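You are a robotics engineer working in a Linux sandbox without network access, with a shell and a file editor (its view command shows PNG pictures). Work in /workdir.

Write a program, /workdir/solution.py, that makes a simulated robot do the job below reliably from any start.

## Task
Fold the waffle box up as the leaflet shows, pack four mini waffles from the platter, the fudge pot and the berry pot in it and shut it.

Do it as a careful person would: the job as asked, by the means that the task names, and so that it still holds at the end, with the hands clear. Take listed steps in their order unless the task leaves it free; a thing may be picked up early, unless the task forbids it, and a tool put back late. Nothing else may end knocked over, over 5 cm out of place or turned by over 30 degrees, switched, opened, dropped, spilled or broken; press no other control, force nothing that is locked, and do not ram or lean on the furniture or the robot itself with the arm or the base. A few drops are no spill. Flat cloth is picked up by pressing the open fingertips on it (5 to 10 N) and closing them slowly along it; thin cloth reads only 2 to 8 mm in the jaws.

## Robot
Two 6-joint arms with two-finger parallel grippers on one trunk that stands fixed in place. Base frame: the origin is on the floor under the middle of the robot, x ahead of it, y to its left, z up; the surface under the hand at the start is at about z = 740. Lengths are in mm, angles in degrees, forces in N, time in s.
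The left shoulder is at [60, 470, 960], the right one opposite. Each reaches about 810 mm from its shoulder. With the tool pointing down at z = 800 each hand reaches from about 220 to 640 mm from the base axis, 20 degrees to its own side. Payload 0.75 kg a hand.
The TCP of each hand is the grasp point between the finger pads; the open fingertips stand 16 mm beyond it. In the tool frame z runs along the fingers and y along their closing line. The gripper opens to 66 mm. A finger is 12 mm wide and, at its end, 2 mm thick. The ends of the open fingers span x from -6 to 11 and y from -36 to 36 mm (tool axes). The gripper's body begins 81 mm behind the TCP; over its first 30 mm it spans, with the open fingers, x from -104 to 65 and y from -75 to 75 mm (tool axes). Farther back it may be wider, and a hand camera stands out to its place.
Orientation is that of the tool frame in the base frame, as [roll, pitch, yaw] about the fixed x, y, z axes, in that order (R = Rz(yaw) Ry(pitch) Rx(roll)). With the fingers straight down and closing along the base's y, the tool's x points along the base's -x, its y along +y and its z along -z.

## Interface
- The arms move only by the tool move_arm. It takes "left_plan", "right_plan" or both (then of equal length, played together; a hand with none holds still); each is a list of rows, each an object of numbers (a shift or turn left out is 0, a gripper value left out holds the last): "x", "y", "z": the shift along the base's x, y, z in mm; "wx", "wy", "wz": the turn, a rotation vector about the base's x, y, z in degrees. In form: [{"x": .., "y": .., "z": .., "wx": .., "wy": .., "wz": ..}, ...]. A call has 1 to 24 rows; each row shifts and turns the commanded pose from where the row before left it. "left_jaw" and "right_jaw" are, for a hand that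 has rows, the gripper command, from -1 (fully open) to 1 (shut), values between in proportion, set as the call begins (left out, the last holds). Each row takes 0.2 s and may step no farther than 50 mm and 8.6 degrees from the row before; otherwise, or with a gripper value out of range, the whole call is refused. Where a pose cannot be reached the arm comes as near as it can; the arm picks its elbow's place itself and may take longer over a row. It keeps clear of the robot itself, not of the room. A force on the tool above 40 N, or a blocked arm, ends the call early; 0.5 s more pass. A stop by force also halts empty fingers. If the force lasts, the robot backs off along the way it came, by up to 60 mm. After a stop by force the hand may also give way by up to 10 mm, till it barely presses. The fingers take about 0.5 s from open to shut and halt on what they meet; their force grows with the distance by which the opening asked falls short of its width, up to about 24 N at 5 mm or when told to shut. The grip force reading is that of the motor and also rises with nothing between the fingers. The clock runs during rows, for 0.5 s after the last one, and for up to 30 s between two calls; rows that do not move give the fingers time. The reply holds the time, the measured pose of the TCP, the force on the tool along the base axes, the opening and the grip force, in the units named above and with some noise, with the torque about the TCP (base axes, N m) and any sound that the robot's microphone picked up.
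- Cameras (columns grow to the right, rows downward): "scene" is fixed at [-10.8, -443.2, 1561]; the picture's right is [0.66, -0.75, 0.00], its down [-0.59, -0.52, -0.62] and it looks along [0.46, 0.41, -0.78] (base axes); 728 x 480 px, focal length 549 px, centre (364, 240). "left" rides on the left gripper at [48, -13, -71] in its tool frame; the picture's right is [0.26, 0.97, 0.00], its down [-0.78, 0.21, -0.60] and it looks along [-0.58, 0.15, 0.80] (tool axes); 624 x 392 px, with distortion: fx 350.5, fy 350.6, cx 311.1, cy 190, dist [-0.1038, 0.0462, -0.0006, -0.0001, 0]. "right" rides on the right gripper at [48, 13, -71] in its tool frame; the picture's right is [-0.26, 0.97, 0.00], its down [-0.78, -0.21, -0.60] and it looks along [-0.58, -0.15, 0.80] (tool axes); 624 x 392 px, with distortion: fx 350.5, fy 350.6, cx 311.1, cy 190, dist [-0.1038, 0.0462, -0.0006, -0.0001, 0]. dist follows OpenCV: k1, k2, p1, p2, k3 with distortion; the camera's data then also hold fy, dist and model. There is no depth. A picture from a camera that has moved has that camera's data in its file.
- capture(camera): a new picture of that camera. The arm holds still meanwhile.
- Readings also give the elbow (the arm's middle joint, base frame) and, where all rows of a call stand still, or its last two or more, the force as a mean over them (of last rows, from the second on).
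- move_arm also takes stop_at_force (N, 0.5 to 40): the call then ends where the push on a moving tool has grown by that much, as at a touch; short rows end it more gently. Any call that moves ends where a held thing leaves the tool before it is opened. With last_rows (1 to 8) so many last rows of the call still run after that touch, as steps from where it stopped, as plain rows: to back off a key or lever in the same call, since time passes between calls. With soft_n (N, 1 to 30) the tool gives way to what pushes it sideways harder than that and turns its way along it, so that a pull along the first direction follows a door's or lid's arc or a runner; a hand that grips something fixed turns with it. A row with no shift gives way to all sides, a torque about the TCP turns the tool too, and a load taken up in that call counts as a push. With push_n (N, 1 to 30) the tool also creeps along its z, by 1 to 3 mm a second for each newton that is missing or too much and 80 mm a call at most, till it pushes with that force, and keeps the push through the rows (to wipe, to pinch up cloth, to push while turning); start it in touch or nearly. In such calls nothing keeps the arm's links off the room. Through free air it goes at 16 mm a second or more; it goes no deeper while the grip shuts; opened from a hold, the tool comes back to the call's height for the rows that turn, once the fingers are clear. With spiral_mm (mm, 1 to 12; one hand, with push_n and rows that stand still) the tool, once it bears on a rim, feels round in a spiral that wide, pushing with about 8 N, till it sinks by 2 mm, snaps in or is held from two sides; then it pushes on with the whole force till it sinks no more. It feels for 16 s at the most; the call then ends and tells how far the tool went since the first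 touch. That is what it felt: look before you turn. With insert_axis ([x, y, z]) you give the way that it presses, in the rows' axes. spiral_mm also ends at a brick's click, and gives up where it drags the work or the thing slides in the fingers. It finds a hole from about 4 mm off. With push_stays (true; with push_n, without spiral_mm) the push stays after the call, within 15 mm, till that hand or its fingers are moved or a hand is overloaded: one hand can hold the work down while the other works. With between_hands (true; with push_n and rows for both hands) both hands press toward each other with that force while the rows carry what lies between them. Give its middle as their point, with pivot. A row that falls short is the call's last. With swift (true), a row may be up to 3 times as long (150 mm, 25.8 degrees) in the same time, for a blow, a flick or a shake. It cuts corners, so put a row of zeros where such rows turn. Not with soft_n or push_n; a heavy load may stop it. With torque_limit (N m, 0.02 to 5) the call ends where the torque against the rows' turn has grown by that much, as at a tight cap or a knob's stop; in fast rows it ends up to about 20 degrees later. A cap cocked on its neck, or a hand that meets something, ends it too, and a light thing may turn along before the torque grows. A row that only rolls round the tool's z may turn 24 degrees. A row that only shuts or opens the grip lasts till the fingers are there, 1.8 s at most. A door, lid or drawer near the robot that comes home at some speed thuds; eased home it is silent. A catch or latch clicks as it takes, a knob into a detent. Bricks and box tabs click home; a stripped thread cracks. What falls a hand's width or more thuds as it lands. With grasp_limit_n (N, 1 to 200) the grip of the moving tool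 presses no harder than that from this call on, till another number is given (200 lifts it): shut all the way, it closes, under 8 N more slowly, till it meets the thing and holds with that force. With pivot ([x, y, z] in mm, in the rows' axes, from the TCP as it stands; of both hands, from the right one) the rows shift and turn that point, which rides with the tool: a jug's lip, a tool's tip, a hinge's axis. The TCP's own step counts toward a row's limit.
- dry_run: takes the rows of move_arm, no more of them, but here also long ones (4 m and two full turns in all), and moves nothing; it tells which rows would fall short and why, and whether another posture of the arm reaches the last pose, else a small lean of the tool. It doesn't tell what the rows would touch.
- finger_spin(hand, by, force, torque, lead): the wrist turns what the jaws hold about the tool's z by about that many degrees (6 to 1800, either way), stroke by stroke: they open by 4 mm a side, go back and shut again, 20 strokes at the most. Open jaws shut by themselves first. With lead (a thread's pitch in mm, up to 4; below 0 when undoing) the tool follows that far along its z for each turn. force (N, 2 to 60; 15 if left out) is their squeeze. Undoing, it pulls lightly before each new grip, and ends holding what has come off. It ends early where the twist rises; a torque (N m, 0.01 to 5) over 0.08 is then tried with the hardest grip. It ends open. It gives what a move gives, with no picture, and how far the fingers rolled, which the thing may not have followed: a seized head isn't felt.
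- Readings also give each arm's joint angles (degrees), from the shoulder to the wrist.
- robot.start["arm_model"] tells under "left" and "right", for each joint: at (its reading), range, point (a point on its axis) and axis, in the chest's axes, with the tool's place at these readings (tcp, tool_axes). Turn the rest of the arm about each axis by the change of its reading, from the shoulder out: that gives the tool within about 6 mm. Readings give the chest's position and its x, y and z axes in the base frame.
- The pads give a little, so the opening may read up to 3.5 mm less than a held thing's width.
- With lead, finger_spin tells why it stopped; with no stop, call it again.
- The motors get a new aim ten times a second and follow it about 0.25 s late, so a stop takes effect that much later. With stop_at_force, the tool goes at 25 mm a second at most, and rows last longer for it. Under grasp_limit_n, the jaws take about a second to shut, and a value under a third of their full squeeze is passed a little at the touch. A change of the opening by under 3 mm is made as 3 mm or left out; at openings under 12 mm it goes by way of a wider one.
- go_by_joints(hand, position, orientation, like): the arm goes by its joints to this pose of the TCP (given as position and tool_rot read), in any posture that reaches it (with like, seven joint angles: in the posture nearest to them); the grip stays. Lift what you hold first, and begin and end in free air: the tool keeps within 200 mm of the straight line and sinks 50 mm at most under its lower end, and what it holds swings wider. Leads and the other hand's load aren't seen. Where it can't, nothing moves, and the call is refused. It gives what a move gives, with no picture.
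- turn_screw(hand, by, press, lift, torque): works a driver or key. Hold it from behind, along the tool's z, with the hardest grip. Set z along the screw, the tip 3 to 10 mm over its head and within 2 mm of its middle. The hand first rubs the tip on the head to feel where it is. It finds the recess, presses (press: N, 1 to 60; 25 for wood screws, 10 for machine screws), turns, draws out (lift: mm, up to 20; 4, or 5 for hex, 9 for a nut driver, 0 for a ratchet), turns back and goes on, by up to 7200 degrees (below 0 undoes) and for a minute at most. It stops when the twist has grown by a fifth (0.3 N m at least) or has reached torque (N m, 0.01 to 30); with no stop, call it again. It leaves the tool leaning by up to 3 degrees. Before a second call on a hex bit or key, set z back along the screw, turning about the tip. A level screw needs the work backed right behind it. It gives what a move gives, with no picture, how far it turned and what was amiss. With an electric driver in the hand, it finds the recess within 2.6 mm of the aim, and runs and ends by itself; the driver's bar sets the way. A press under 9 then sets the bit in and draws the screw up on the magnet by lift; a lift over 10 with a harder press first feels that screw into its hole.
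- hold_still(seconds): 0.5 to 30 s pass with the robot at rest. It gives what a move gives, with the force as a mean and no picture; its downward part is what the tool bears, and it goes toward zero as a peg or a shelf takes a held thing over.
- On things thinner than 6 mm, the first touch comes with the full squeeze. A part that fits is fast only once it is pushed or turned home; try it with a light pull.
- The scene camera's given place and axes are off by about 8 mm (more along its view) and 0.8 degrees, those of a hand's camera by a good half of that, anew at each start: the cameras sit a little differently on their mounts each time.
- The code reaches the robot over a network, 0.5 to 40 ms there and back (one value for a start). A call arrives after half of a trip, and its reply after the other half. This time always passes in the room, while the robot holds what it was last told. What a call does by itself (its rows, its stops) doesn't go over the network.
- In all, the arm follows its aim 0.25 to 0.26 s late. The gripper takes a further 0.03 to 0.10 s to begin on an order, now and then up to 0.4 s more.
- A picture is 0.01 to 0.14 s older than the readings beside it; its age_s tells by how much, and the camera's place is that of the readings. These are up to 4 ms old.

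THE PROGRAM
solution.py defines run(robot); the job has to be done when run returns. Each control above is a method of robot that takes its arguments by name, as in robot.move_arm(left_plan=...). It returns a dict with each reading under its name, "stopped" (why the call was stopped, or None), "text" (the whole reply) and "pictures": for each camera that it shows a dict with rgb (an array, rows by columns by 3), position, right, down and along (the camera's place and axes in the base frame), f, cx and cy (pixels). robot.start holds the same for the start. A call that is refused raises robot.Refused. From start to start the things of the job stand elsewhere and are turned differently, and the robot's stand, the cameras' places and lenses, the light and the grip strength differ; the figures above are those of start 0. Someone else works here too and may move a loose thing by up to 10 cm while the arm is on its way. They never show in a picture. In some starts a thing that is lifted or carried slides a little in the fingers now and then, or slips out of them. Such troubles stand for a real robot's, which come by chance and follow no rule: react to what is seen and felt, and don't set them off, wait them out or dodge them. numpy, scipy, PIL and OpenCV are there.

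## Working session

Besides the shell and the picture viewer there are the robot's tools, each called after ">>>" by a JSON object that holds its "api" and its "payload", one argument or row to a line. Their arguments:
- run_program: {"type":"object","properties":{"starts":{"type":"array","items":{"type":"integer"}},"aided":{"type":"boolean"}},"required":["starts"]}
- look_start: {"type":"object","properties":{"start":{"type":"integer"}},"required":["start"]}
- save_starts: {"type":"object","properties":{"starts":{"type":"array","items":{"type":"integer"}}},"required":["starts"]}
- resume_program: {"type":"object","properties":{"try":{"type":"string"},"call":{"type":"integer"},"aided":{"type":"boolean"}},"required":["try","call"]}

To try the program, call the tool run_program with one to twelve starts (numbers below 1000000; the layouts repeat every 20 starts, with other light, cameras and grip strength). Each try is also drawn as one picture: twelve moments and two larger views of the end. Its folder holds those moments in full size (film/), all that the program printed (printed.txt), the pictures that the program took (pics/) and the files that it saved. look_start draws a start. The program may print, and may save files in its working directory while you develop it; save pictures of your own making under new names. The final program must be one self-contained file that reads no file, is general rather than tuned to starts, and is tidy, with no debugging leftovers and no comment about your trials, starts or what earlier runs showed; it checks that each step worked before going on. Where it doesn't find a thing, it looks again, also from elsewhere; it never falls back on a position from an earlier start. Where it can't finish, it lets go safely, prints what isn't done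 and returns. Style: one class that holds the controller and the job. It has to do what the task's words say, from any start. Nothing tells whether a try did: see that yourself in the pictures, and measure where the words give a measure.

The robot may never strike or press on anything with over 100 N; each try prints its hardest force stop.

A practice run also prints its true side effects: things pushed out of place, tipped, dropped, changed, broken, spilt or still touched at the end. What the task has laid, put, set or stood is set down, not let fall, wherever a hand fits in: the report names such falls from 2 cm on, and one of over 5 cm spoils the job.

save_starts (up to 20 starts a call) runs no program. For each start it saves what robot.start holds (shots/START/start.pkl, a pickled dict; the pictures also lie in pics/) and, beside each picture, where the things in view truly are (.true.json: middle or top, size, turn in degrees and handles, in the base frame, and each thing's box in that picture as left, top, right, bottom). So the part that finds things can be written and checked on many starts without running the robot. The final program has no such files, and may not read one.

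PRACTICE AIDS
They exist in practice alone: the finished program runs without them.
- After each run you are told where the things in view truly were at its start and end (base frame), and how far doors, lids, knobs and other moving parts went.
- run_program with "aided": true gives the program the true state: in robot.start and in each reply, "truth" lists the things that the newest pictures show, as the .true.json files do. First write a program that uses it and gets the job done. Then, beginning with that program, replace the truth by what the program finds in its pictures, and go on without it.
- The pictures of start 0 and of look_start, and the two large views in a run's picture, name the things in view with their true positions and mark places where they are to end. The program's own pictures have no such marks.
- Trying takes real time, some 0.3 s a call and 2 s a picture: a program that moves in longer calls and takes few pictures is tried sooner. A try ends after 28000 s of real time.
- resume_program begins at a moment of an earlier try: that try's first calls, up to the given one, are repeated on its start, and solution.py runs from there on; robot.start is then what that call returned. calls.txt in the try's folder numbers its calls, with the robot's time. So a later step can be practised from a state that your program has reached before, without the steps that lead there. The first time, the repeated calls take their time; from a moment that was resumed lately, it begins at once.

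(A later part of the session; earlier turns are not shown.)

```bash
cd /workdir && cat src/f_fold.py
```

```text
    # -------------------------------------------------------------------- moving the box

    def drag_blank(self, goal, slack=1):
        """Slide the open blank over the table under the fingertips of both hands."""
        grips = {LEFT: (vec(-30, 190, 0), -45, 10), RIGHT: (vec(-30, -110, 0), 50, 25)}

        def poses(frame, height):
            return {hand: [placed((place + height * Z, leaning(azimuth - frame[2], tilt),
                                   vec(7, 0, 16)), frame)]
                    for hand, (place, azimuth, tilt) in grips.items()}

        for _ in range(4):
            if self.is_at(goal, 10 * slack, 3 * slack):
                return
            for hand, (place, azimuth, tilt) in grips.items():
                axes = leaning(azimuth - self.box[2], tilt)
                self.swing(hand, (place + 80 * Z, axes, TIP), gap=SHUT)
            self.look()
            start, end = self.box, self.box + 1.1 * (goal - self.box)
            self.follow(poses(start, 12))
            self.follow(poses(start, 4), speed=4)
            self.follow(poses(start, 4), pushes=dict.fromkeys(HANDS, -10 * Z), rows=3)
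            ahead = {hand: poses(end, 4)[hand][0][0] - poses(start, 4)[hand][0][0]
                     for hand in HANDS}
            pulls = {hand: 4.5 * unit(ahead[hand]) - 10 * Z for hand in HANDS}
            self.follow(poses(start, 4), pushes=pulls, rows=2)
            way = [poses(frame, 4) for frame in steps(start, end, 4)]
            self.follow({hand: [step[hand][0] for step in way] for hand in HANDS}, speed=10)
            self.follow(poses(end, 4), pushes=dict.fromkeys(HANDS, 0 * Z), rows=2)
            self.follow(poses(end, 80), gaps=dict.fromkeys(HANDS, OPEN))
            self.state[BOX] = goal
            self.park(RIGHT)
            self.look(LEFT)
        raise RuntimeError("the blank does not come to its place")

    def carry(self, hand, pose, start, goal):
        """Slide the box over the table by a wall that the hand holds."""
        self.follow({hand: [placed(pose, frame) for frame in steps(start, goal, 5)]},
                    speed=12, spin=3, pushes={hand: 0 * Z})
        self.state[BOX] += goal - start

    def clamp(self, hand, thickness=2):
        """Shut the jaws on card and make sure that it is between them."""
        self.move(hand, gap=SHUT, grip=FULL_GRIP, rows=5)
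        self.check_hold(hand, thickness)

    def check_hold(self, hand, thickness=2):
        if not 0.5 * thickness < self.gap(hand) < thickness + 3:
            raise RuntimeError(f"the {hand} hand does not hold the card")

    def hold_floor(self):
        """Press the box's floor onto the table with the left hand's open fingers."""
        def pose(height):
            return vec(0, 58, height), leaning(-90, 37, 180), vec(-6, 0, 16)

        if self.floor_held:
            return
        if self.folds["front wall"] < 10:
            self.drag_blank(FOR_FRONT, 2)
        self.approach(LEFT, pose(68), OPEN)
        self.move(LEFT, pose(11))
        self.move(LEFT, pose(3), speed=4)
        self.move(LEFT, push=-20 * Z, rows=4)
        self.floor_held = True

    def lift_off(self, hand, height=70):
        self.move(hand, push=0 * Z, rows=2)
        self.shift(hand, height * Z)

    def fetch_tray(self):
        """Pull the tray by its near side to where the right hand reaches it."""
        def pose(height):
            return wall_pose(-SIDE_HINGE * X, -X, 90, height)

        self.approach(LEFT, pose(100), 24, self.lid_scans())
        self.move(LEFT, pose(70))
        self.settle(LEFT)
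        self.move(LEFT, pose(32))
        self.clamp(LEFT)
        self.carry(LEFT, pose(32.5), self.box, FOR_FLAP)
        self.move(LEFT, gap=24, rows=3)
        self.move(LEFT, pose(150))
        self.park(LEFT)

    def hold_tray(self):
        """Take the finished front wall in the right hand."""
        if not self.reaches(RIGHT, tray_pose(25), tray_pose(95)):
            self.fetch_tray()
        self.approach(RIGHT, tray_pose(95), 40, self.lid_scans())
        self.tray_frame = self.box
        self.move(RIGHT, tray_pose(25))
        self.settle(RIGHT)
        self.clamp(RIGHT, 8.4)

    def bring_tray(self, goal, slack=1):
        """Slide the tray to a place by its front wall and press it onto the table there."""
        if self.tray_frame is None:
            self.hold_tray()
        for _ in range(2):
            if not self.is_at(goal, 8 * slack, 4 * slack):
                self.move(RIGHT, push=0 * Z, rows=2)
                start, self.tray_frame = self.tray_frame, self.tray_frame + goal - self.box
                self.carry(RIGHT, tray_pose(25.5), start, self.tray_frame)
                self.look(LEFT, scans=self.lid_scans())
        self.move(RIGHT, tray_pose(25), frame=self.tray_frame, push=-11 * Z, rows=4)

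    def lid_scans(self):
        return {"back wall": (0, 92)} if self.folds["back wall"] > 0 else {}

    def leave_tray_at(self, goal):
        if self.tray_frame is not None or not self.is_at(goal, 25, 10):
            self.bring_tray(goal)
            self.move(RIGHT, push=0 * Z, rows=2)
            self.move(RIGHT, gap=32, rows=3)
            self.move(RIGHT, tray_pose(100), frame=self.tray_frame)
            self.tray_frame = None

    # --------------------------------------------------------------------------- folding

    def crease(self, hand, panel, hinge, out, length, angle):
        """Pinch a flat panel, which is too thin to be taken hold of, till it stands at `angle`."""
        for _ in range(6):
            if self.folds[panel] < angle:
                self.pinch_up(hand, panel, hinge, out, length)
        if self.folds[panel] < angle - 4:
            raise RuntimeError(f"the {panel} does not lift off the table")

    def pinch_up(self, hand, panel, hinge, out, length):
        """Press one fingertip down inside a hinge and lift the panel's edge with the other.

        The edge hangs on the outer pad by friction; an inward pull adds to the squeeze there."""
        level, tilt = -2.6, 37
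        inside = 8.5 if self.folds[panel] < 14 or length > WALL else 6
        landing = min(inside, 60 - length)

        def pose(height, angle, gap, inside=inside):
            return pinch_pose(hinge, out, inside, height, angle, gap)

        self.move(hand, pose(9, level, OPEN, landing), gap=OPEN)
        self.settle(hand)
        self.move(hand, pose(4.5, level, OPEN, landing), pose(3, level, OPEN), speed=3)
        self.move(hand, push=-18 * Z, rows=4)
        span = inside + length * cos(self.folds[panel])
        self.move(hand, pose(3, level, span), gap=span - 10, grip=10, rows=5)
        span = self.gap(hand)
        self.move(hand, pose(3, level, span), push=-22 * Z - 10 * out, rows=3)
        self.move(hand, *[pose(3, angle, span) for angle in steps(level, 20, 5)], spin=2.5)
        self.move(hand, *[pose(3, angle, span) for angle in steps(20, tilt, 4)], spin=2.5,
                  push=-14 * Z - 6 * out)
        self.wait(8)
        span = min(OPEN, self.gap(hand) + 5)
        self.move(hand, pose(3, tilt - 4, span), pose(3, tilt - 8, span), pose(4, tilt - 8, span),
                  gap=span, grip=FULL_GRIP, push=0 * Z, spin=4)
        self.move(hand, *[pose(7, angle, OPEN) for angle in np.linspace(tilt - 8, 0, 4)],
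                  pose(45, 0, OPEN), gap=OPEN, spin=5)
        self.folds[panel] += 10
        self.look(hand, scans={panel: (0, 60)})

    def take_side(self, hinge, out, angle, bite):
        """Close the upright jaws on the last `bite` mm of a leaning side, which sets it upright.

        The edge sticks to the outer pad, so the hand has to rise with it. Returns how far
        from the hinge the fingertips end."""
        def pose(span, gap):
            slope, radius = atan(bite, span), WALL - np.hypot(bite, span)
            return pinch_pose(hinge, out, 2 * sin(slope) - radius * cos(slope),
                              3 + radius * sin(slope), 0, gap)

        span = bite * cos(angle) / sin(angle)
        wide = min(OPEN, span + 30)
        astride = pose(span, wide if span > 20 else span + 3)
        self.move(LEFT, backed(astride, 45), gap=wide)
        self.move(LEFT, backed(astride, 5))
        self.settle(LEFT)
        self.move(LEFT, astride, speed=3)
        self.move(LEFT, pose(span, span + 3), gap=max(13, span + 5), rows=3)
        self.move(LEFT, gap=SHUT, grip=18, rows=4)
        self.move(LEFT, *[pose(span, span + 3) for span in steps(span, 0, 6)], rows=3)
        self.move(LEFT, wall_pose(hinge, out, 90, WALL - bite + 1), rows=3)
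        self.clamp(LEFT)
        return WALL - bite + 1

    def bend_side(self, sx, hinge):
        """Bend a side so far in that it springs back to upright.

        A low side needs a deep bite, and then the gripper's body limits the bend."""
        panel, out = f"{SIDES[sx]} side", sx * X
        angle = self.folds[panel]
        bite, limit = (min(WALL * sin(angle), 27), 135) if angle < 65 else (19, 145)
        radius = self.take_side(hinge, out, angle, bite)

        def pose(fold):
            return wall_pose(hinge, out, fold, radius)

        self.carry(LEFT, pose(90), self.box, FOR_FRONT if sx > 0 else FOR_SIDES)
        self.move(LEFT, *map(pose, steps(90, limit, 7)), push=-5 * Z, spin=4)
        self.check_hold(LEFT)
        self.wait(30 if limit > 140 else 12)
        self.move(LEFT, *map(pose, steps(limit, 88, 7)), push=0 * Z, spin=5)
        self.move(LEFT, gap=30, rows=3)
        self.move(LEFT, backed(pose(88), 65), gap=44)
        self.folds[panel] = 0.595 * limit
        if limit > 140:
            self.folds.update({f"{SIDES[sx]} {end} ear": -7 for end in ENDS.values()})
        self.look(LEFT, scans={panel: (20, 100)})

    def fold_side(self, sx):
        panel, hinge = f"{SIDES[sx]} side", vec(sx * SIDE_HINGE, 70, 0)
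        if self.folds[panel] < 45:
            self.drag_blank(FOR_SIDES, 1 if sx < 0 else 3)
        self.approach(LEFT, pinch_pose(hinge, sx * X, 6, 75, 0, OPEN), OPEN, {panel: (0, 95)})
        self.crease(LEFT, panel, hinge, sx * X, WALL, 27)
        for _ in range(3):
            if 23 <= self.folds[panel] < 84:
                self.bend_side(sx, hinge)
        if self.folds[panel] < 80:
            raise RuntimeError(f"the {panel} does not stand")

    def fold_ear(self, sx, sy):
        """Take an ear from above and turn it so far in that it springs back to square."""
        panel, hand = f"{SIDES[sx]} {ENDS[sy]} ear", LEFT if sy > 0 else RIGHT

        def pose(angle, height=33):
            return ear_pose(sx, sy, angle, height)

        def measure(expected):
            camera = self.approach(hand, pose(max(-6, expected), 100), 44)
            seen = ear_angle(sx, sy, camera, self.state)
            self.folds[panel] = expected if seen is None else max(-6, seen)
            return self.folds[panel]

        if hand == RIGHT:
            self.hold_floor()
        else:
            self.bring_tray(FOR_FRONT, 3)
        start = measure(self.folds[panel])
        self.move(hand, pose(start, 70), pose(start))
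        self.settle(hand)
        self.folds[panel] = (start + 45) % 120
        self.clamp(hand)
        self.move(hand, *map(pose, steps(start, 147, 12)))
        self.check_hold(hand)
        self.folds[panel] = 87
        self.wait(30)
        self.move(hand, *map(pose, steps(147, 88, 4)), spin=7)
        self.move(hand, gap=22, rows=3)
        self.move(hand, pose(88, 100))
        if measure(87) < 78:
            raise RuntimeError(f"the {panel} springs back too far")

    def raise_front(self):
        """Crease the top of the front wall, then lift the wall by the card beyond that crease."""
        hinge = -147.6 * Y

        def lifting(wall, top, tilt):
            return profile_pose(on_front_flap(wall, top, 32), 90 + tilt, -33)

        self.hold_floor()
        self.approach(RIGHT, pinch_pose(hinge, -Y, 6, 75, 0, OPEN), OPEN, {"wall top": (0, 60)})
        self.crease(RIGHT, "wall top", hinge, -Y, WALL_TOP + INNER_WALL, 20)
        self.move(RIGHT, *[profile_pose(vec(0, y, z), 90 + tilt, -33)
                           for y, z, tilt in ((-200, 60, 15), (-213, 45, 35), (-210, 14, 45))])
        self.move(RIGHT, profile_pose(vec(0, -185, 9), 135, -33), speed=8)
        for wall, top, tilt in ((0, 42, 45), (20, 44, 45), (45, 44, 45), (70, 44, 42),
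                                (89, 44, 35), (90, 65, 30), (90, 85, 22), (90, 100, 15)):
            self.move(RIGHT, lifting(wall, top, tilt), speed=6,
                      push=(1.5 if wall < 80 else 3.5) * heading(90 - wall - top))
        self.wait(15)
        easing = (85, 85), (75, 70), (60, 60), (45, 55)
        self.move(RIGHT, *[lifting(wall, top, 30) for wall, top in easing], push=0 * Z, speed=8)
        self.move(RIGHT, *[profile_pose(vec(0, y, 116), 115, 33) for y in (-75, -145)])
        self.folds.update({"front wall": 52, "wall top": 56, "inner wall": 5})
        self.look(RIGHT, scans=FRONT_SCANS)
        if self.folds["front wall"] < 35:
            raise RuntimeError("the front wall does not stay up")

    def roll_inner_wall(self):
        """Roll the inner wall over the ears, squeeze it home and click its tabs into the floor."""
        def inner(place, tilt, gap):
            return profile_pose(place, 90 + tilt, gap / 2)

        def outer(y, z, gap, slope=90):
            return profile_pose(vec(0, y, z), slope, -gap / 2)

        self.hold_floor()
        self.swing(RIGHT, inner(vec(0, -145, 116), 25, OPEN), gap=OPEN)
        self.move(RIGHT, inner(vec(0, -140, 82), 25, OPEN))
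        for wall, top in ((60, 55), (88, 65), (90, 92)):
            self.move(RIGHT, inner(on_front_flap(wall, top, 45), 25, OPEN), speed=6,
                      push=(1.5 if wall < 80 else 3) * heading(90 - wall - top))
        gap = 51
        self.move(RIGHT, inner(vec(0, -51, 52), 10, gap), gap=gap, rows=4, spin=4)
        for dip in (12, 24, 36, 46, 55, 63, 69):
            place = (vec(0, -89.9, 52.4) + (40 + dip / 30) * heading(-dip)
                     + HALF_CARD * heading(90 - dip))
            self.move(RIGHT, inner(place, max(0, 10 - dip / 3), place[1] + 98.5), gap=gap,
                      push=-5 * Z, rows=3, spin=4)
            self.settle(RIGHT, 2, 1)
            gap = place[1] + 98.5
        self.move(RIGHT, outer(-98.5, 10, gap), gap=gap, rows=3)
        self.move(RIGHT, outer(-98.2, 10, 10), gap=SHUT, grip=FULL_GRIP, push=0 * Z, rows=3)
        for _ in range(4):
            self.move(RIGHT, outer(-98.2, 10, 10, 96), outer(-98.2, 10, 10), rows=8)
            if self.gap(RIGHT) < 9.5:
                break
        for grip in (12, 8, 5, 3, 2):
            self.move(RIGHT, gap=SHUT, grip=grip, rows=8)
        self.move(RIGHT, outer(-98.2, 8, 10), push=-8 * Z, rows=5)
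        self.move(RIGHT, gap=33, rows=10)
        self.move(RIGHT, outer(-108, 20, 33), outer(-108, 80, 33), push=0 * Z, grip=FULL_GRIP)

        def on_top(height):
            return vec(0, -92, height), leaning(90, 0), vec(3.5, 0, 16)

        self.move(RIGHT, on_top(75), on_top(62), gap=OPEN)
        self.settle(RIGHT)
        self.move(RIGHT, on_top(57), speed=3)
        self.move(RIGHT, on_top(55), push=-15 * Z, rows=5)
        self.lift_off(RIGHT, 45)
        if "click" not in self.sounds:
            raise RuntimeError("the tabs did not click")
        self.folds.update({"front wall": 90, "wall top": 86, "inner wall": 94})
        for which in SIDES.values():
            self.folds.update({f"{which} side": 90, f"{which} front ear": 90})
        self.lift_off(LEFT, 90)
        self.floor_held = False

    def raise_back_wall(self):
        """Tip the tray so that the flap comes off the table, and raise wall and lid by it."""
        self.swing(LEFT, profile_pose(vec(0, 380, 200), 60), gap=OPEN)
        self.bring_tray(FOR_BACK)
        self.swing(LEFT, backed(flap_pose(11.5, 0, 14, 20), 80), gap=OPEN)
        self.move(RIGHT, push=0 * Z, rows=2)
        self.move(RIGHT, tray_pose(25, 15), frame=self.tray_frame, spin=2.5)
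        self.move(LEFT, flap_pose(11.5, 0, 14, 20))
        self.settle(LEFT)
        self.clamp(LEFT)
        way = (20, 10), (28, 5), (36, 0)
        self.follow({LEFT: [placed(flap_pose(rise, 0, tilt), self.box) for rise, tilt in way],
                     RIGHT: [placed(tray_pose(25, tilt), self.tray_frame) for _, tilt in way]},
                    spin=3)
        self.move(RIGHT, push=-10 * Z, rows=4)
        self.move(LEFT, *[flap_pose(rise, 0) for rise in steps(36, 97, 8)], spin=5)
        self.check_hold(LEFT)
        self.wait(30)
        self.move(LEFT, *[flap_pose(rise, 0) for rise in steps(97, 40, 6)], spin=5)
        self.move(LEFT, gap=OPEN, rows=3)
        self.move(LEFT, backed(flap_pose(38, 0), 80))
        self.folds["back wall"] = 35
        self.look(LEFT, scans={"back wall": (0, 70), "lid": (-15, 15)})
        if self.lid_rise() < 22:
            raise RuntimeError("the back wall does not stay up")

    def lid_rise(self):
        """The slope of the line from the back hinge to the wings' middle."""
        wall = self.folds["back wall"]
        end = WALL * heading(wall) + 147 * heading(wall + self.folds["lid"])
        return atan(end[2], end[1])

    def fold_wing(self, sx):
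        """Take a wing in the air and roll it so far in that it springs back to square."""
        panel = f"{SIDES[sx]} wing"
        self.bring_tray(FOR_FLAP if sx > 0 else FOR_BACK)
        self.approach(LEFT, backed(wing_pose(sx, self.lid_rise(), 0), 85), OPEN,
                      {"back wall": (10, 70), panel: (-20, 100)})
        rise, start = self.lid_rise(), self.folds[panel]
        held = min(rise, 33) if sx > 0 else rise
        self.move(LEFT, backed(wing_pose(sx, rise, start), 70), wing_pose(sx, rise, start))
        self.settle(LEFT)
        self.clamp(LEFT)
        for low, high in ((start, 90), (90, 130), (130, 156)):
            self.move(LEFT, *[wing_pose(sx, held, fold) for fold in steps(low, high, 6)])
        self.check_hold(LEFT)
        self.wait(30)
        self.move(LEFT, *[wing_pose(sx, held, fold) for fold in steps(156, 92, 6)])
        self.move(LEFT, wing_pose(sx, rise, 92), gap=25, rows=3)
        self.move(LEFT, backed(wing_pose(sx, rise, 92), 80))
        self.folds[panel] = 89
        self.swing(LEFT, profile_pose(vec(45 * sx, 260, 260), 80, lean=-25), gap=OPEN)
        self.look(LEFT, scans={"back wall": (10, 70), panel: (0, 100), "flap": (-30, 30)})
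        if self.folds[panel] < 83:
            raise RuntimeError(f"the {panel} springs back too far")

    def fold_flap(self):
        self.bring_tray(FOR_FLAP)
        rise, start = self.lid_rise(), self.folds["flap"]
        self.swing(LEFT, backed(flap_pose(rise, start), 70), gap=OPEN)
        self.move(LEFT, flap_pose(rise, start))
        self.settle(LEFT)
        self.clamp(LEFT)
        self.move(LEFT, *[flap_pose(45, fold) for fold in np.linspace(0, 105, 11)], spin=5)
        self.check_hold(LEFT)
        self.wait(15)
        self.move(LEFT, *[flap_pose(45, fold) for fold in steps(105, 62, 5)])
        self.move(LEFT, flap_pose(42, 62), gap=25, rows=3)
        self.move(LEFT, backed(flap_pose(42, 62), 80))
        self.folds["flap"] = 61
        self.look(LEFT, scans={"back wall": (10, 70), "flap": (0, 90)})
        self.park(LEFT)
        if self.folds["flap"] < 45:
            raise RuntimeError("the flap springs back too far")
```

```bash
cd /workdir && cat src/e_ctl.py
```

```text
class WaffleBoxJob:
    """Drives the arms, follows the box by eye, and does the job step by step.

    Whatever goes wrong in a step is raised as RuntimeError; `attempt` then frees the hands,
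    looks again and repeats the step from the state that the box is in.
    """

    def __init__(self, robot):
        self.robot, self.reply = robot, robot.start
        self.state = np.zeros(STATE_SIZE)
        self.folds = dict.fromkeys(CARD.names, 0.0)
        self.palettes = dict.fromkeys((SCENE, *HANDS), USUAL_PALETTE)
        self.flat_warmth = USUAL_PALETTE[1]
        self.arms, self.sounds = {}, []
        self.floor_held, self.tray_frame, self.load, self.packed = False, None, None, None

    # --------------------------------------------------------------------------- readings

    @property
    def box(self):
        return self.state[BOX].copy()

    def error(self, hand):
        return self.state[ERRORS[hand]]

    def gap(self, hand):
        return self.reply[f"{hand}_finger_gap"]

    def read_joints(self, hand):
        return np.delete(self.reply[f"{hand}_joint angles"], 2)

    def read_pose(self, hand):
        tool = Rotation.from_euler("xyz", self.reply[f"{hand}_tool_rot"], degrees=True)
        return vec(*self.reply[f"{hand}_position"]), tool.as_matrix()

    def true_joints(self, hand):
        """The joints' true angles; the tool's pose is read more finely than they are."""
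        coarse = self.read_joints(hand)
        fine = joints_for(hand, *self.read_pose(hand), coarse)
        return (fine if np.abs(fine - coarse).max() < 0.3 else coarse) + self.error(hand)[5:11]

    def aim(self, hand, tip=TIP):
        """The pose that the hand is aiming at, in the base frame."""
        arm = linkage(hand, self.arms[hand].aim, self.error(hand))
        return arm.tcp + arm.tool @ tip, arm.tool, tip

    def lag(self, hand):
        """From the fingertips to where they are meant to be, in the base frame."""
        arm = linkage(hand, self.true_joints(hand), self.error(hand))
        return self.aim(hand)[0] - arm.tcp - arm.tool @ TIP

    # ------------------------------------------------------------------------ arm control

    def order_for(self, hand):
        """The pose to command so that the soft, sticky joints come to rest at the aim."""
        arm = self.arms[hand]
        weight = weight_torques(hand, arm.aim)
        ordered = linkage(hand, arm.strained - self.error(hand)[5:11] - SAG * weight + arm.bias
                          + arm.sense * (PLAY + PLAY_PER_LOAD * np.abs(weight)))
        return ordered.tcp, ordered.tool

    def call(self, control, **options):
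        """Use one of the robot's controls; returns why it ended early, if it did."""
        self.reply = control(**options)
        self.sounds += re.findall(r"\w+", self.reply.get("heard") or "")
        return self.reply["stopped"] or "a move fell short" * ("out of reach" in self.reply["text"])

    def restate(self):
        """Give both orders as poses: rows only tell changes, and any stop resets both hands."""
        for _ in range(3):
            stopped = False
            for hand, arm in self.arms.items():
                tcp, tool = arm.order
                angles = Rotation.from_matrix(tool).as_euler("xyz", degrees=True)
                try:
                    stopped |= bool(self.call(
                        self.robot.go_by_joints, hand=hand, position=tcp.tolist(),
                        orientation=angles.tolist(), like=np.insert(arm.aim, 2, 0).tolist()))
                except self.robot.Refused:
                    arm.order = self.read_pose(hand)
            if not stopped:
                return

    def take_over(self, postures):
        """Begin to control the arms afresh, at these joint angles."""
        for hand, joints in postures.items():
            self.arms[hand] = SimpleNamespace(aim=joints, strained=joints, sense=np.zeros(6),
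                                              bias=np.zeros(6), push=np.zeros(3), tip=TIP)
            self.arms[hand].order = self.order_for(hand)
        self.restate()

    def carry_on(self, stop):
        """After a stop: go on if card has only sprung off a finger, else give the step up."""
        if self.load or "left the tool" not in stop:
            self.take_over({hand: self.true_joints(hand) for hand in HANDS})
            raise RuntimeError(stop)
        self.restate()

    def orders_along(self, hand, path, push):
        """The poses to command along a path of joint angles while the push changes to `push`."""
        arm = self.arms[hand]
        orders = [arm.order]
        for joints, force in zip(path, steps(arm.push, push, len(path))):
            strained = joints + GIVE * push_torques(hand, joints, force, arm.tip)
            change = strained - arm.strained
            arm.sense = np.where(np.abs(change) > 0.01, np.sign(change), arm.sense)
            arm.bias = arm.bias * np.exp(-np.abs(change) / 3)
            arm.aim, arm.strained, arm.push = joints, strained, force
            (tcp, tool), (last_tcp, last_tool) = self.order_for(hand), arm.order
            shift, spin = tcp - last_tcp, turn_between(last_tool, tool)
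            part = 1 / max(1, np.linalg.norm(shift) / 49, np.linalg.norm(spin) / 8.5)
            arm.order = last_tcp + part * shift, turn(part * spin) @ last_tool
            orders.append(arm.order)
        return orders

    def play(self, paths, gaps=None, pushes=None, grip=None):
        """Run equally long joint paths; `pushes` are forces that the hands are to end with."""
        for hand, path in paths.items():
            if min(map(joint_margin, path)) < 1:
                raise RuntimeError(f"a pose is beyond the {hand} arm's joints")
        options = {f"{hand}_jaw": float(np.clip(1 - gap / 33, -1, 1))
                   for hand, gap in (gaps or {}).items() if gap is not None}
        if grip:
            options["grasp_limit_n"] = grip
        pushes = {hand: self.arms[hand].push for hand in paths} | (pushes or {})
        orders = {hand: self.orders_along(hand, path, pushes[hand]) for hand, path in paths.items()}
        done, count = 0, max(map(len, paths.values()))
        while done < count:
            for hand, poses in orders.items():
                part = poses[done:done + 25]
                options[f"{hand}_plan"] = [
                    dict(zip(("x", "y", "z", "wx", "wy", "wz"),
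                             np.r_[b[0] - a[0], turn_between(a[1], b[1])].tolist()))
                    for a, b in zip(part, part[1:])]
            stop = self.call(self.robot.move_arm, **options)
            row = re.search(r"row (\d+)", stop)
            done = min(count, done + (int(row.group(1)) if row else 24))
            for hand, poses in orders.items():
                self.arms[hand].order = poses[done]
            if stop:
                self.carry_on(stop)

    def follow(self, ways, speed=25, spin=6, rows=1, **options):
        """Move the hands together, in straight lines, through poses in the base frame."""
        paths = {hand: [self.arms[hand].aim] for hand in ways}
        last = {hand: self.aim(hand) for hand in ways}
        for poses in zip(*ways.values()):
            legs, count = {}, rows
            for hand, (place, axes, tip) in zip(ways, poses):
                from_place, from_axes, from_tip = last[hand]
                start = from_place + from_axes @ (tip - from_tip)
                legs[hand] = start, place - start, from_axes, turn_between(from_axes, axes), tip
                travel = np.linalg.norm(place - axes @ tip - start + from_axes @ tip)
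                count = max(count, travel / speed, np.linalg.norm(legs[hand][3]) / spin)
                last[hand], self.arms[hand].tip = (place, axes, tip), tip
            for hand, (start, shift, from_axes, turning, tip) in legs.items():
                for part in steps(0, 1, int(np.ceil(count))):
                    tool = turn(part * turning) @ from_axes
                    paths[hand].append(joints_for(hand, start + part * shift - tool @ tip, tool,
                                                  paths[hand][-1], self.error(hand)))
        self.play({hand: path[1:] for hand, path in paths.items()}, **options)

    def move(self, hand, *poses, frame=None, gap=None, push=None, **options):
        """Move one hand through poses in the box's frame; with none, it stays where it is."""
        frame = self.box if frame is None else frame
        way = [placed(pose, frame) for pose in poses] or [self.aim(hand, self.arms[hand].tip)]
        pushes = {} if push is None else {hand: turn(frame[2] * Z) @ push}
        self.follow({hand: way}, gaps={hand: gap}, pushes=pushes, **options)

    def joints_at(self, hand, pose, frame=None):
        place, axes, tip = placed(pose, self.box if frame is None else frame)
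        return joints_for(hand, place - axes @ tip, axes, None, self.error(hand))

    def swing(self, hand, pose, frame=None, gap=None):
        """Go to a pose through free air, by the joints."""
        start, end = self.arms[hand].aim, self.joints_at(hand, pose, frame)
        fine = [linkage(hand, joints) for joints in np.linspace(start, end, 13)]
        count = 12 * max(max(np.linalg.norm(b.tcp - a.tcp) / 35,
                             np.linalg.norm(turn_between(a.tool, b.tool)) / 7.5)
                         for a, b in zip(fine, fine[1:]))
        self.arms[hand].tip = pose[2]
        self.play({hand: [*steps(start, end, int(count) + 1), end]}, {hand: gap}, {hand: 0 * Z})
        if np.linalg.norm(self.lag(hand)) > 7:
            self.restate()

    def settle(self, hand, tolerance=0.8, rounds=4):
        """Trim away what the friction leaves between the hand and its aim."""
        arm = self.arms[hand]
        for _ in range(rounds):
            if np.linalg.norm(self.lag(hand)) <= tolerance:
                break
            miss = arm.aim - self.true_joints(hand)
            matters, onward = np.abs(miss) * LEVER > 0.3, np.sign(miss) == arm.sense
            arm.bias = np.where(matters, np.where(onward, arm.bias + miss, arm.bias / 2), arm.bias)
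            arm.sense = np.where(matters, np.sign(miss), arm.sense)
            self.play({hand: [arm.aim]})

    def shift(self, hand, distance, **options):
        """Move the hand by a distance in the base frame."""
        place, axes, tip = self.aim(hand)
        self.follow({hand: [(place + distance, axes, tip)]}, **options)

    def wait(self, seconds):
        if stop := self.call(self.robot.hold_still, seconds=seconds):
            self.carry_on(stop)

    def park(self, hand):
        self.swing(hand, PARKED[hand], BASE, OPEN)

    # ---------------------------------------------------------------------------- looking

    def picture(self, name):
        raw = self.robot.capture(camera=name)["pictures"][name]
        axes = Rotation.from_matrix(np.column_stack([raw["right"], raw["down"], raw["along"]]))
        picture = SimpleNamespace(
            name=name, eye=vec(*raw["position"]), axes=axes.as_matrix(), tone=tones(raw["rgb"]),
            focal=vec(raw["f"], raw.get("fy", raw["f"])), centre=vec(raw["cx"], raw["cy"]),
            distortion=raw.get("dist", np.zeros(5)))
        if name != SCENE:
            picture.joints = self.read_joints(name)
            hide_fingers(picture, self.gap(name))
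        table, picture.warmth = self.palettes[name] = palette(picture, self.palettes[name])
        picture.hues = np.float32(picture.tone - table - self.flat_warmth * X)
        picture.tone = np.float32((picture.tone - table) / vec(picture.warmth, picture.warmth, 1))
        return picture

    def view(self, name):
        return aimed(self.picture(name), self.state)

    def fit_box(self, pictures, start, scans):
        """Fit the box near `start`; `scans` names the folds in doubt and their ranges."""
        spread = np.zeros(STATE_SIZE)
        spread[BOX], spread[FOLDS], spread[FOLD["floor"]] = (20, 20, 6), 1.5, 0
        state = fit_outline(pictures, start, start, spread, (20, 14, 9, 6, 4), scans)
        expected = start.copy()
        for name, (low, high) in scans.items():
            trials = np.tile(state, (int((high - low) / 3) + 1, 1))
            trials[:, FOLD[name]] = angles = np.linspace(low, high, len(trials))
            scores = [np.subtract(*agreement(pictures, trial)) for trial in trials]
            state = trials[np.argmax(scores - 0.05 * np.abs(angles - self.folds[name]))]
            expected[FOLD[name]], spread[FOLD[name]] = state[FOLD[name]], 6
        state = fit_outline(pictures, state, expected, spread, (5, 4, 3, 2))
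        return state, *agreement(pictures, state)

    def look(self, *hands, scans=None):
        """Find the box anew with the scene camera and the cameras of these hands."""
        pictures, scans = [self.picture(name) for name in (SCENE, *hands)], scans or {}
        start = self.state.copy()
        start[FOLDS] = list(self.folds.values())
        fit = self.fit_box(pictures, start, scans)
        if fit[1] < 60 or fit[2] > 0.15 * fit[1]:
            start = search_table(pictures[0], start, start[2] + np.arange(-40, 41, 5))
            fit = max(fit, self.fit_box(pictures, start, scans), key=lambda f: f[1] - f[2])
        state, confirmed, denied = fit
        if confirmed < 30 or denied > 0.4 * confirmed:
            raise RuntimeError("the box is not seen as it should be")
        self.state = state
        self.folds.update({name: state[FOLD[name]] for name in scans})
        return aimed(pictures[-1], state)

    def calibrate(self):
        """Find the flat blank, and from many views of it the errors of arms and cameras."""
        spread = np.zeros(STATE_SIZE)
        spread[BOX], spread[ERRORS[SCENE]] = (30, 30, 10), SCENE_SPREAD
        pictures = [self.picture(SCENE)]
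        self.state[BOX] = 450, 50, 0
        start = search_table(pictures[0], self.state, np.arange(-90, 91, 5))
        self.state = fit_outline(pictures, start, start, spread, (15, 10, 6, 4))
        for hand in HANDS:
            spread[ERRORS[hand]] = ARM_SPREAD
            for y, azimuth, tilt, roll, distance in VIEWS[hand]:
                pose = view_pose(hand, y * Y, leaning(azimuth - self.box[2], tilt, roll), distance)
                if self.reaches(hand, pose):
                    self.swing(hand, pose, gap=OPEN)
                    pictures.append(self.picture(hand))
            self.park(hand)
        expected = np.zeros(STATE_SIZE)
        expected[BOX] = self.box
        state = fit_outline(pictures, self.state, expected, spread,
                            (40, 30, 22, 15, 10, 6, 4, 3, 2, 2))
        counts = [agreement([picture], state) for picture in pictures]
        agreeing = sum(denied <= 10 + 0.6 * confirmed for confirmed, denied in counts)
        if agreeing < max(11, len(pictures) - 1):
            raise RuntimeError("the views of the blank do not agree")
        self.state, self.flat_warmth = state, np.median([picture.warmth for picture in pictures])

    def reaches(self, hand, *poses, frame=None, margin=3):
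        try:
            return all(joint_margin(self.joints_at(hand, pose, frame)) > margin for pose in poses)
        except RuntimeError:
            return False

    def approach(self, hand, pose, gap, scans=None):
        """Hover at a pose and look; follow the box if it turns out to lie elsewhere."""
        for _ in range(3):
            before = self.box
            self.swing(hand, pose, gap=gap)
            camera = self.look(hand, scans=scans)
            if self.is_at(before, 20, 8):
                return camera
        raise RuntimeError("the box does not stay in its place")

    def is_at(self, frame, distance, angle):
        off = self.box - frame
        return np.hypot(*off[:2]) <= distance and abs(off[2]) <= angle
```

```bash
cd /workdir && cat src/g_pack.py src/h_run.py src/z_main.py
```

```text
    # --------------------------------------------------------------------------- packing

    def in_box_frame(self, points):
        return (points[..., :2] - self.box[:2]) @ turn(self.box[2] * Z)[:2, :2]

    def from_walls(self, points):
        """How far points lie outside the tray's walls; inside them it is below zero."""
        return np.abs(self.in_box_frame(points)).max(-1) - SIDE_HINGE

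    def goods_from(self, camera, inside):
        def wanted(grid):
            return self.from_walls(grid) < -10 if inside else self.from_walls(grid) > 20

        return [thing for kind in GOODS for thing in find_things(kind, camera, inside, wanted)]

    def look_in_box(self, expected):
        """The goods in the box; if they are not as many as expected, from other places too."""
        sights = []
        for x, y, z, azimuth, tilt in BOX_VIEWS:
            pose = vec(x, y, z), leaning(azimuth, tilt), TIP
            sights.append(self.goods_from(self.approach(RIGHT, pose, OPEN, self.lid_scans()), True))
            if len(sights[-1]) == expected:
                return sights[-1]
        return sorted(sights, key=len)[1]

    def seek(self, kind):
        """Look from one place after another till a thing of this kind shows outside the box."""
        for x, y, z, azimuth, tilt in SURVEYS:
            self.swing(RIGHT, (vec(x, y, z), leaning(azimuth, tilt), TIP), BASE, OPEN)
            things = self.goods_from(self.view(RIGHT), False)
            if any(thing.kind is kind for thing in things):
                return things
        raise RuntimeError(f"no {kind.name} is to be seen")

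    def free_place(self, kind, things):
        """The place nearest to a slot where a thing, and the fingers on it, fit between others."""
        places = table_grid((-54, 55), (-34, 39), 2)[..., :2].reshape(-1, 2)
        room = np.full(len(places), 3.0)
        for thing in things:
            skew = wrap(thing.frame[2] - self.box[2], 90) if thing.kind is WAFFLE else 0
            half = thing.kind.width / 2 * (cos(skew) + abs(sin(skew)))
            between = np.abs(places - self.in_box_frame(thing.frame)) - half
            for extent in (kind.width / 2, vec(10, kind.width / 2 + 9)):
                room = np.minimum(room, (between - extent).max(1))
        cost = np.min([np.linalg.norm(places - slot, axis=1) + index
                       for index, slot in enumerate(kind.slots)], 0) - 3 * room
        best = np.where(room > -1, cost, np.inf).argmin()
        if room[best] <= -1:
            raise RuntimeError(f"the box has no room left for a {kind.name}")
        return vec(*places[best], 0)

    def best_grasp(self, kind, things):
        """The thing, and the azimuth to take it from, that leave the fingers the most room."""
        def room(thing, azimuth):
            frame = vec(*thing.frame[:2], azimuth)
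            if not self.reaches(RIGHT, *[holding_pose(kind, z) for z in (0, 80)], frame=frame):
                return -np.inf
            fingers = frame + np.outer((-38, 38), vec(-sin(azimuth), cos(azimuth), 0))
            rooms = [apart(finger, other.frame) - 0.55 * other.kind.width
                     for finger in fingers for other in things if other is not thing]
            rooms += [*self.from_walls(fingers) - 15, 14]
            return min(rooms) - 0.03 * abs(azimuth - 10) - 0.004 * frame[0]

        def azimuths(thing):
            if kind is POT:
                return range(-50, 101, 15)
            return wrap(thing.frame[2], 90) + vec(-90, 0, 90)

        choice = [thing for thing in things if thing.kind is kind]
        if kind is POT:
            choice = [min(choice, key=lambda pot: pot.redness)]  # the fudge before the berries
        return max(((thing, azimuth) for thing in choice for azimuth in azimuths(thing)),
                   key=lambda grasp: room(*grasp))

    def holds(self, kind):
        return kind.width - 13 < self.gap(RIGHT) < kind.width + 6

    def check_load(self):
        if self.load and not self.holds(self.load.kind):
            raise RuntimeError(f"the {self.load.kind.name} is not in the jaws")

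    def feel_down(self, pose, frame):
        """Lower the right hand step by step to a pose; returns how far above it a touch ends it."""
        place, axes, tip = placed(pose, frame)
        distance, trim, forces = self.aim(RIGHT, tip)[0][2] - place[2], np.zeros(3), []
        for above in steps(distance, 0, int(distance / 2) + 1):
            self.check_load()
            self.follow({RIGHT: [(place + trim + above * Z, axes, tip)] * 3})
            forces.append(self.reply["right_contact_force"][2])
            if len(forces) > 2 and forces[-1] > max(np.median(forces[:-1]), 1) + 2:
                return above
            miss = (self.lag(RIGHT) - trim) * (X + Y)
            trim += 0.5 * miss * (np.linalg.norm(miss) > 0.8)
        return 0

    def sight(self, thing, camera, within):
        """The frame to grasp a thing in, from a close view; it must not have moved much."""
        look, frame = thing.kind.outside, thing.frame
        seen = fit_thing(look, frame, thing.height, camera, likeness(look, camera))
        if not seen or apart(seen.frame, frame) > within:
            raise RuntimeError(f"the {thing.kind.name} is no longer where it was")
        skew = wrap(seen.frame[2] - frame[2], 90) if thing.kind is WAFFLE else 0
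        return vec(*seen.frame[:2], frame[2] + skew)

    def pick_up(self, thing, azimuth):
        """Keep a thing in sight while the jaws come down around it, and lift it."""
        kind, thing.frame = thing.kind, vec(*thing.frame[:2], azimuth)
        self.swing(RIGHT, holding_pose(kind, 130, 35), thing.frame, OPEN)
        self.move(RIGHT, holding_pose(kind, 67, 35), frame=thing.frame)
        camera = self.view(RIGHT)
        if not stands_on_platter(thing, camera):
            thing.height = ON_TABLE
        thing.frame = self.sight(thing, camera, 15)
        self.move(RIGHT, holding_pose(kind, 55), holding_pose(kind, 42), frame=thing.frame)
        if kind is WAFFLE:  # from here a pot's white lid hides its sauce
            self.sight(thing, self.view(RIGHT), 6)
        if self.feel_down(holding_pose(kind, thing.height - 1), thing.frame) > 3:
            raise RuntimeError(f"a finger meets something beside the {kind.name}")
        self.sight(thing, self.view(RIGHT), 8)
        self.move(RIGHT, gap=SHUT, grip=4, rows=7)
        self.load = thing
        self.check_load()
        self.move(RIGHT, holding_pose(kind, CARRIED), frame=thing.frame, speed=15)
        self.check_load()

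    def lower_load(self, frame, height):
        """Lower the load from above a place till it stands; returns how far above `height`."""
        self.check_load()
        self.move(RIGHT, holding_pose(self.load.kind, height + 38), frame=frame, speed=15)
        return self.feel_down(holding_pose(self.load.kind, height - 4), frame) - 4

    def put_down(self, place):
        """Carry the load to a place in the box and set it down there."""
        kind, before = self.load.kind, self.box
        frame = before + turn(before[2] * Z) @ place
        self.move(RIGHT, holding_pose(kind, CARRIED), frame=frame, speed=20)
        self.look(scans=self.lid_scans())
        if not self.is_at(before, 6, 3):
            raise RuntimeError("the box has moved")
        if self.lower_load(frame, IN_BOX) > 13:
            raise RuntimeError(f"the {kind.name} meets something in the box")
        self.load = None
        self.move(RIGHT, gap=kind.width + 7, rows=4)
        self.move(RIGHT, holding_pose(kind, 90), frame=frame, speed=15)

    def pack(self, count):
        """Put one more thing in the box, unless `count` are in it."""
        if self.packed is None:
            self.leave_tray_at(FOR_PACKING)
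            self.packed = self.look_in_box(count - 1)
        if len(self.packed) < count:
            kind = next(kind for kind in GOODS
                        if sum(thing.kind is kind for thing in self.packed) < len(kind.slots))
            place = self.free_place(kind, self.packed)
            self.pick_up(*self.best_grasp(kind, self.seek(kind)))
            self.put_down(place)
            self.packed = self.look_in_box(count)
        if len(self.packed) < count:
            raise RuntimeError(f"only {len(self.packed)} things are in the box")

    # -------------------------------------------------------------------------- shutting

    def tip_lid_over(self):
        """Raise the back wall against a finger at the front; then the left hand's jaws, astride
        the wall's top, bend the lid forward till its wings are inside the sides."""
        self.approach(RIGHT, profile_pose(vec(0, -150, 130), 125), OPEN, self.lid_scans())
        self.move(RIGHT, profile_pose(vec(0, -122, 25), 140), gap=SHUT, grip=FULL_GRIP)
        self.move(RIGHT, profile_pose(vec(0, -100.5, 25), 140), speed=5)
        self.settle(RIGHT)
        self.swing(LEFT, profile_pose(vec(0, 380, 230), 50, -33), gap=OPEN)
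        if self.folds["lid"] < 25:
            self.move(LEFT, profile_pose(vec(0, 350, 105), 15, -33),
                      profile_pose(on_back(min(self.lid_rise() - 5, 45), 200), 15, -33))
            way = (47, 175, 20), (55, 160, 22), (75, 130, 28), (90, 105, 28)
            self.move(LEFT, *[profile_pose(on_back(rise, distance), slope, -33)
                              for rise, distance, slope in way], speed=15)
            self.move(LEFT, profile_pose(vec(0, 114, 38), 28, 33), speed=6)
        else:
            self.move(LEFT, profile_pose(vec(0, 260, 45), 20, 33),
                      profile_pose(vec(0, 150, 24), 20, 33))
            self.move(LEFT, *[profile_pose(on_back(rise, 32), 20, 33) for rise in (50, 65, 80)],
                      speed=5)
        self.move(LEFT, profile_pose(vec(0, 98.2, 35), 28, 33), speed=5)
        self.move(LEFT, profile_pose(vec(0, 98.2, 35), 50, 33), spin=2.7)
        self.settle(LEFT)
        self.move(RIGHT, profile_pose(vec(0, -140, 30), 140), profile_pose(vec(0, -170, 130), 125))
        self.move(RIGHT, gap=OPEN, rows=3)
        self.folds.update({"back wall": 89, "lid": 64})
        self.look(RIGHT, scans={"lid": (20, 85), "flap": (30, 100)})
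        if self.folds["lid"] < 54:
            raise RuntimeError("the wings do not go inside the sides")

    def tuck_flap_in(self):
        """Bend the flap under with one finger while the other lowers the lid onto the tray."""
        def pose(ajar, fold):
            return profile_pose(on_flap(ajar, fold), 135 - ajar, -23)

        ajar = max(24, 89 - self.folds["lid"])
        self.move(RIGHT, backed(pose(ajar + 0.5, 55), 25), gap=46)
        self.settle(RIGHT)
        self.move(RIGHT, pose(ajar + 0.5, 55), speed=5)
        self.move(RIGHT, pose(ajar, 72), pose(22, 90), speed=4, push=3 * Y)
        for fold in (118, 126, 134):
            self.move(RIGHT, pose(19, fold), pose(16, fold), speed=4, push=4 * Y)
            self.settle(RIGHT, 1.5, 2)
            self.move(RIGHT, pose(13, fold), pose(11, fold), speed=2)
            if self.lag(RIGHT)[2] > -3.5:
                break
        else:
            raise RuntimeError("the flap does not go in behind the front wall")
        self.move(RIGHT, *[profile_pose(vec(0, y, z), slope, 23) for y, z, slope
                           in ((-38, 77, 115), (-44, 73, 100), (-47, 69, 90))], spin=4, push=0 * Z)

    def press_lid(self):
        self.move(RIGHT, profile_pose(vec(0, -47, 69), 90, 23), gap=46)
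        self.move(RIGHT, profile_pose(vec(0, -47, 54), 90, 23), speed=3)
        self.move(RIGHT, push=-5 * Z, rows=3)
        self.wait(30)
        short = -self.lag(RIGHT)[2]
        self.lift_off(RIGHT, 60)
        if short > 4:
            raise RuntimeError("something keeps the lid from going down")

    def shut(self):
        if self.folds["back wall"] + self.folds["lid"] < 168:
            self.leave_tray_at(FOR_PACKING)
            self.tip_lid_over()
            self.tuck_flap_in()
            self.folds.update({"back wall": 88, "lid": 92, "flap": 88})
            self.press_lid()
            self.move(LEFT, profile_pose(vec(0, 115, 45), 50, 33), speed=4)
            self.move(LEFT, profile_pose(vec(0, 190, 130), 50, 33))
        else:
            self.approach(RIGHT, profile_pose(vec(0, -47, 130), 90, 23), 46)
            self.press_lid()
        self.move(RIGHT, profile_pose(vec(0, -190, 130), 115), gap=OPEN)
        self.look(*HANDS, scans={"lid": (40, 96)})
        if self.folds["back wall"] + self.folds["lid"] < 174:
            raise RuntimeError("the lid does not stay down")
    # --------------------------------------------------------------------------- the job

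    def put_load_back(self):
        thing = self.load
        if thing and self.holds(thing.kind):
            rise = TABLE + CARRIED + thing.kind.hold - self.aim(RIGHT)[0][2]
            self.shift(RIGHT, rise * Z, speed=15)
            self.move(RIGHT, holding_pose(thing.kind, CARRIED), frame=thing.frame, speed=20)
            self.lower_load(thing.frame, thing.height)

    def let_go(self):
        """Free the hands, the one that holds the box last, and take them out of the way."""
        moves = [lambda hand: self.move(hand, push=0 * Z, rows=2),
                 lambda hand: self.move(hand, gap=min(OPEN, max(25, self.gap(hand) + 14)), rows=4),
                 lambda hand: self.shift(hand, -70 * self.aim(hand)[1][:, 2], speed=10),
                 lambda hand: self.shift(hand, max(0, TABLE + 200 - self.aim(hand)[0][2]) * Z),
                 self.park]
        with suppress(RuntimeError):
            self.put_load_back()
        self.load = self.packed = None
        for hand in (RIGHT, LEFT) if self.tray_frame is None else (LEFT, RIGHT):
            for move in moves:
                with suppress(RuntimeError):
                    move(hand)
        self.floor_held, self.tray_frame = False, None

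    def plan(self):
        """The leaflet's steps: what each is called, what does it, and the folds that it moves."""
        lid = {"back wall": (0, 92), "lid": (-15, 96)}
        plan = [("find the blank", self.calibrate, None)]
        for sx, which in SIDES.items():
            plan.append((f"fold the {which} side up", partial(self.fold_side, sx),
                         {f"{which} side": (0, 100)}))
        for sx in (1, -1):
            plan.append((f"fold the {SIDES[sx]} front ear in", partial(self.fold_ear, sx, -1), {}))
        plan += [("raise the front wall", self.raise_front, FRONT_SCANS),
                 ("roll the inner wall over", self.roll_inner_wall,
                  {**FRONT_SCANS, "inner wall": (-10, 130)})]
        for sx, which in SIDES.items():
            plan.append((f"fold the {which} back ear in", partial(self.fold_ear, sx, 1), {}))
        plan.append(("raise the back wall", self.raise_back_wall, lid))
        for sx, which in SIDES.items():
            plan.append((f"fold the {which} wing in", partial(self.fold_wing, sx),
                         {**lid, f"{which} wing": (-20, 100)}))
        plan.append(("fold the flap in", self.fold_flap, {**lid, "flap": (-30, 90)}))
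        for count, kind in enumerate((kind for kind in GOODS for _ in kind.slots), 1):
            plan.append((f"pack a {kind.name}", partial(self.pack, count), lid))
        return plan + [("shut the box", self.shut, lid)]

    def attempt(self, name, step, scans):
        for count in range(TRIES):
            try:
                if count and scans is not None:
                    self.look(*HANDS[:count - 1], scans=scans)
                step()
                return True
            except RuntimeError as trouble:
                print(f"While trying to {name}: {trouble}.")
                self.let_go()
        return False

    def begin(self):
        self.take_over({hand: self.joints_at(hand, PARKED[hand], BASE) for hand in HANDS})

    def run(self):
        self.begin()
        plan = self.plan()
        while plan and self.attempt(*plan[0]):
            plan.pop(0)
        if plan:
            print("Not done: " + "; ".join(name for name, _, _ in plan) + ".")
        else:
            for hand in HANDS:
                self.park(hand)
            print("The box is folded, packed and shut.")


def run(robot):
    WaffleBoxJob(robot).run()
```

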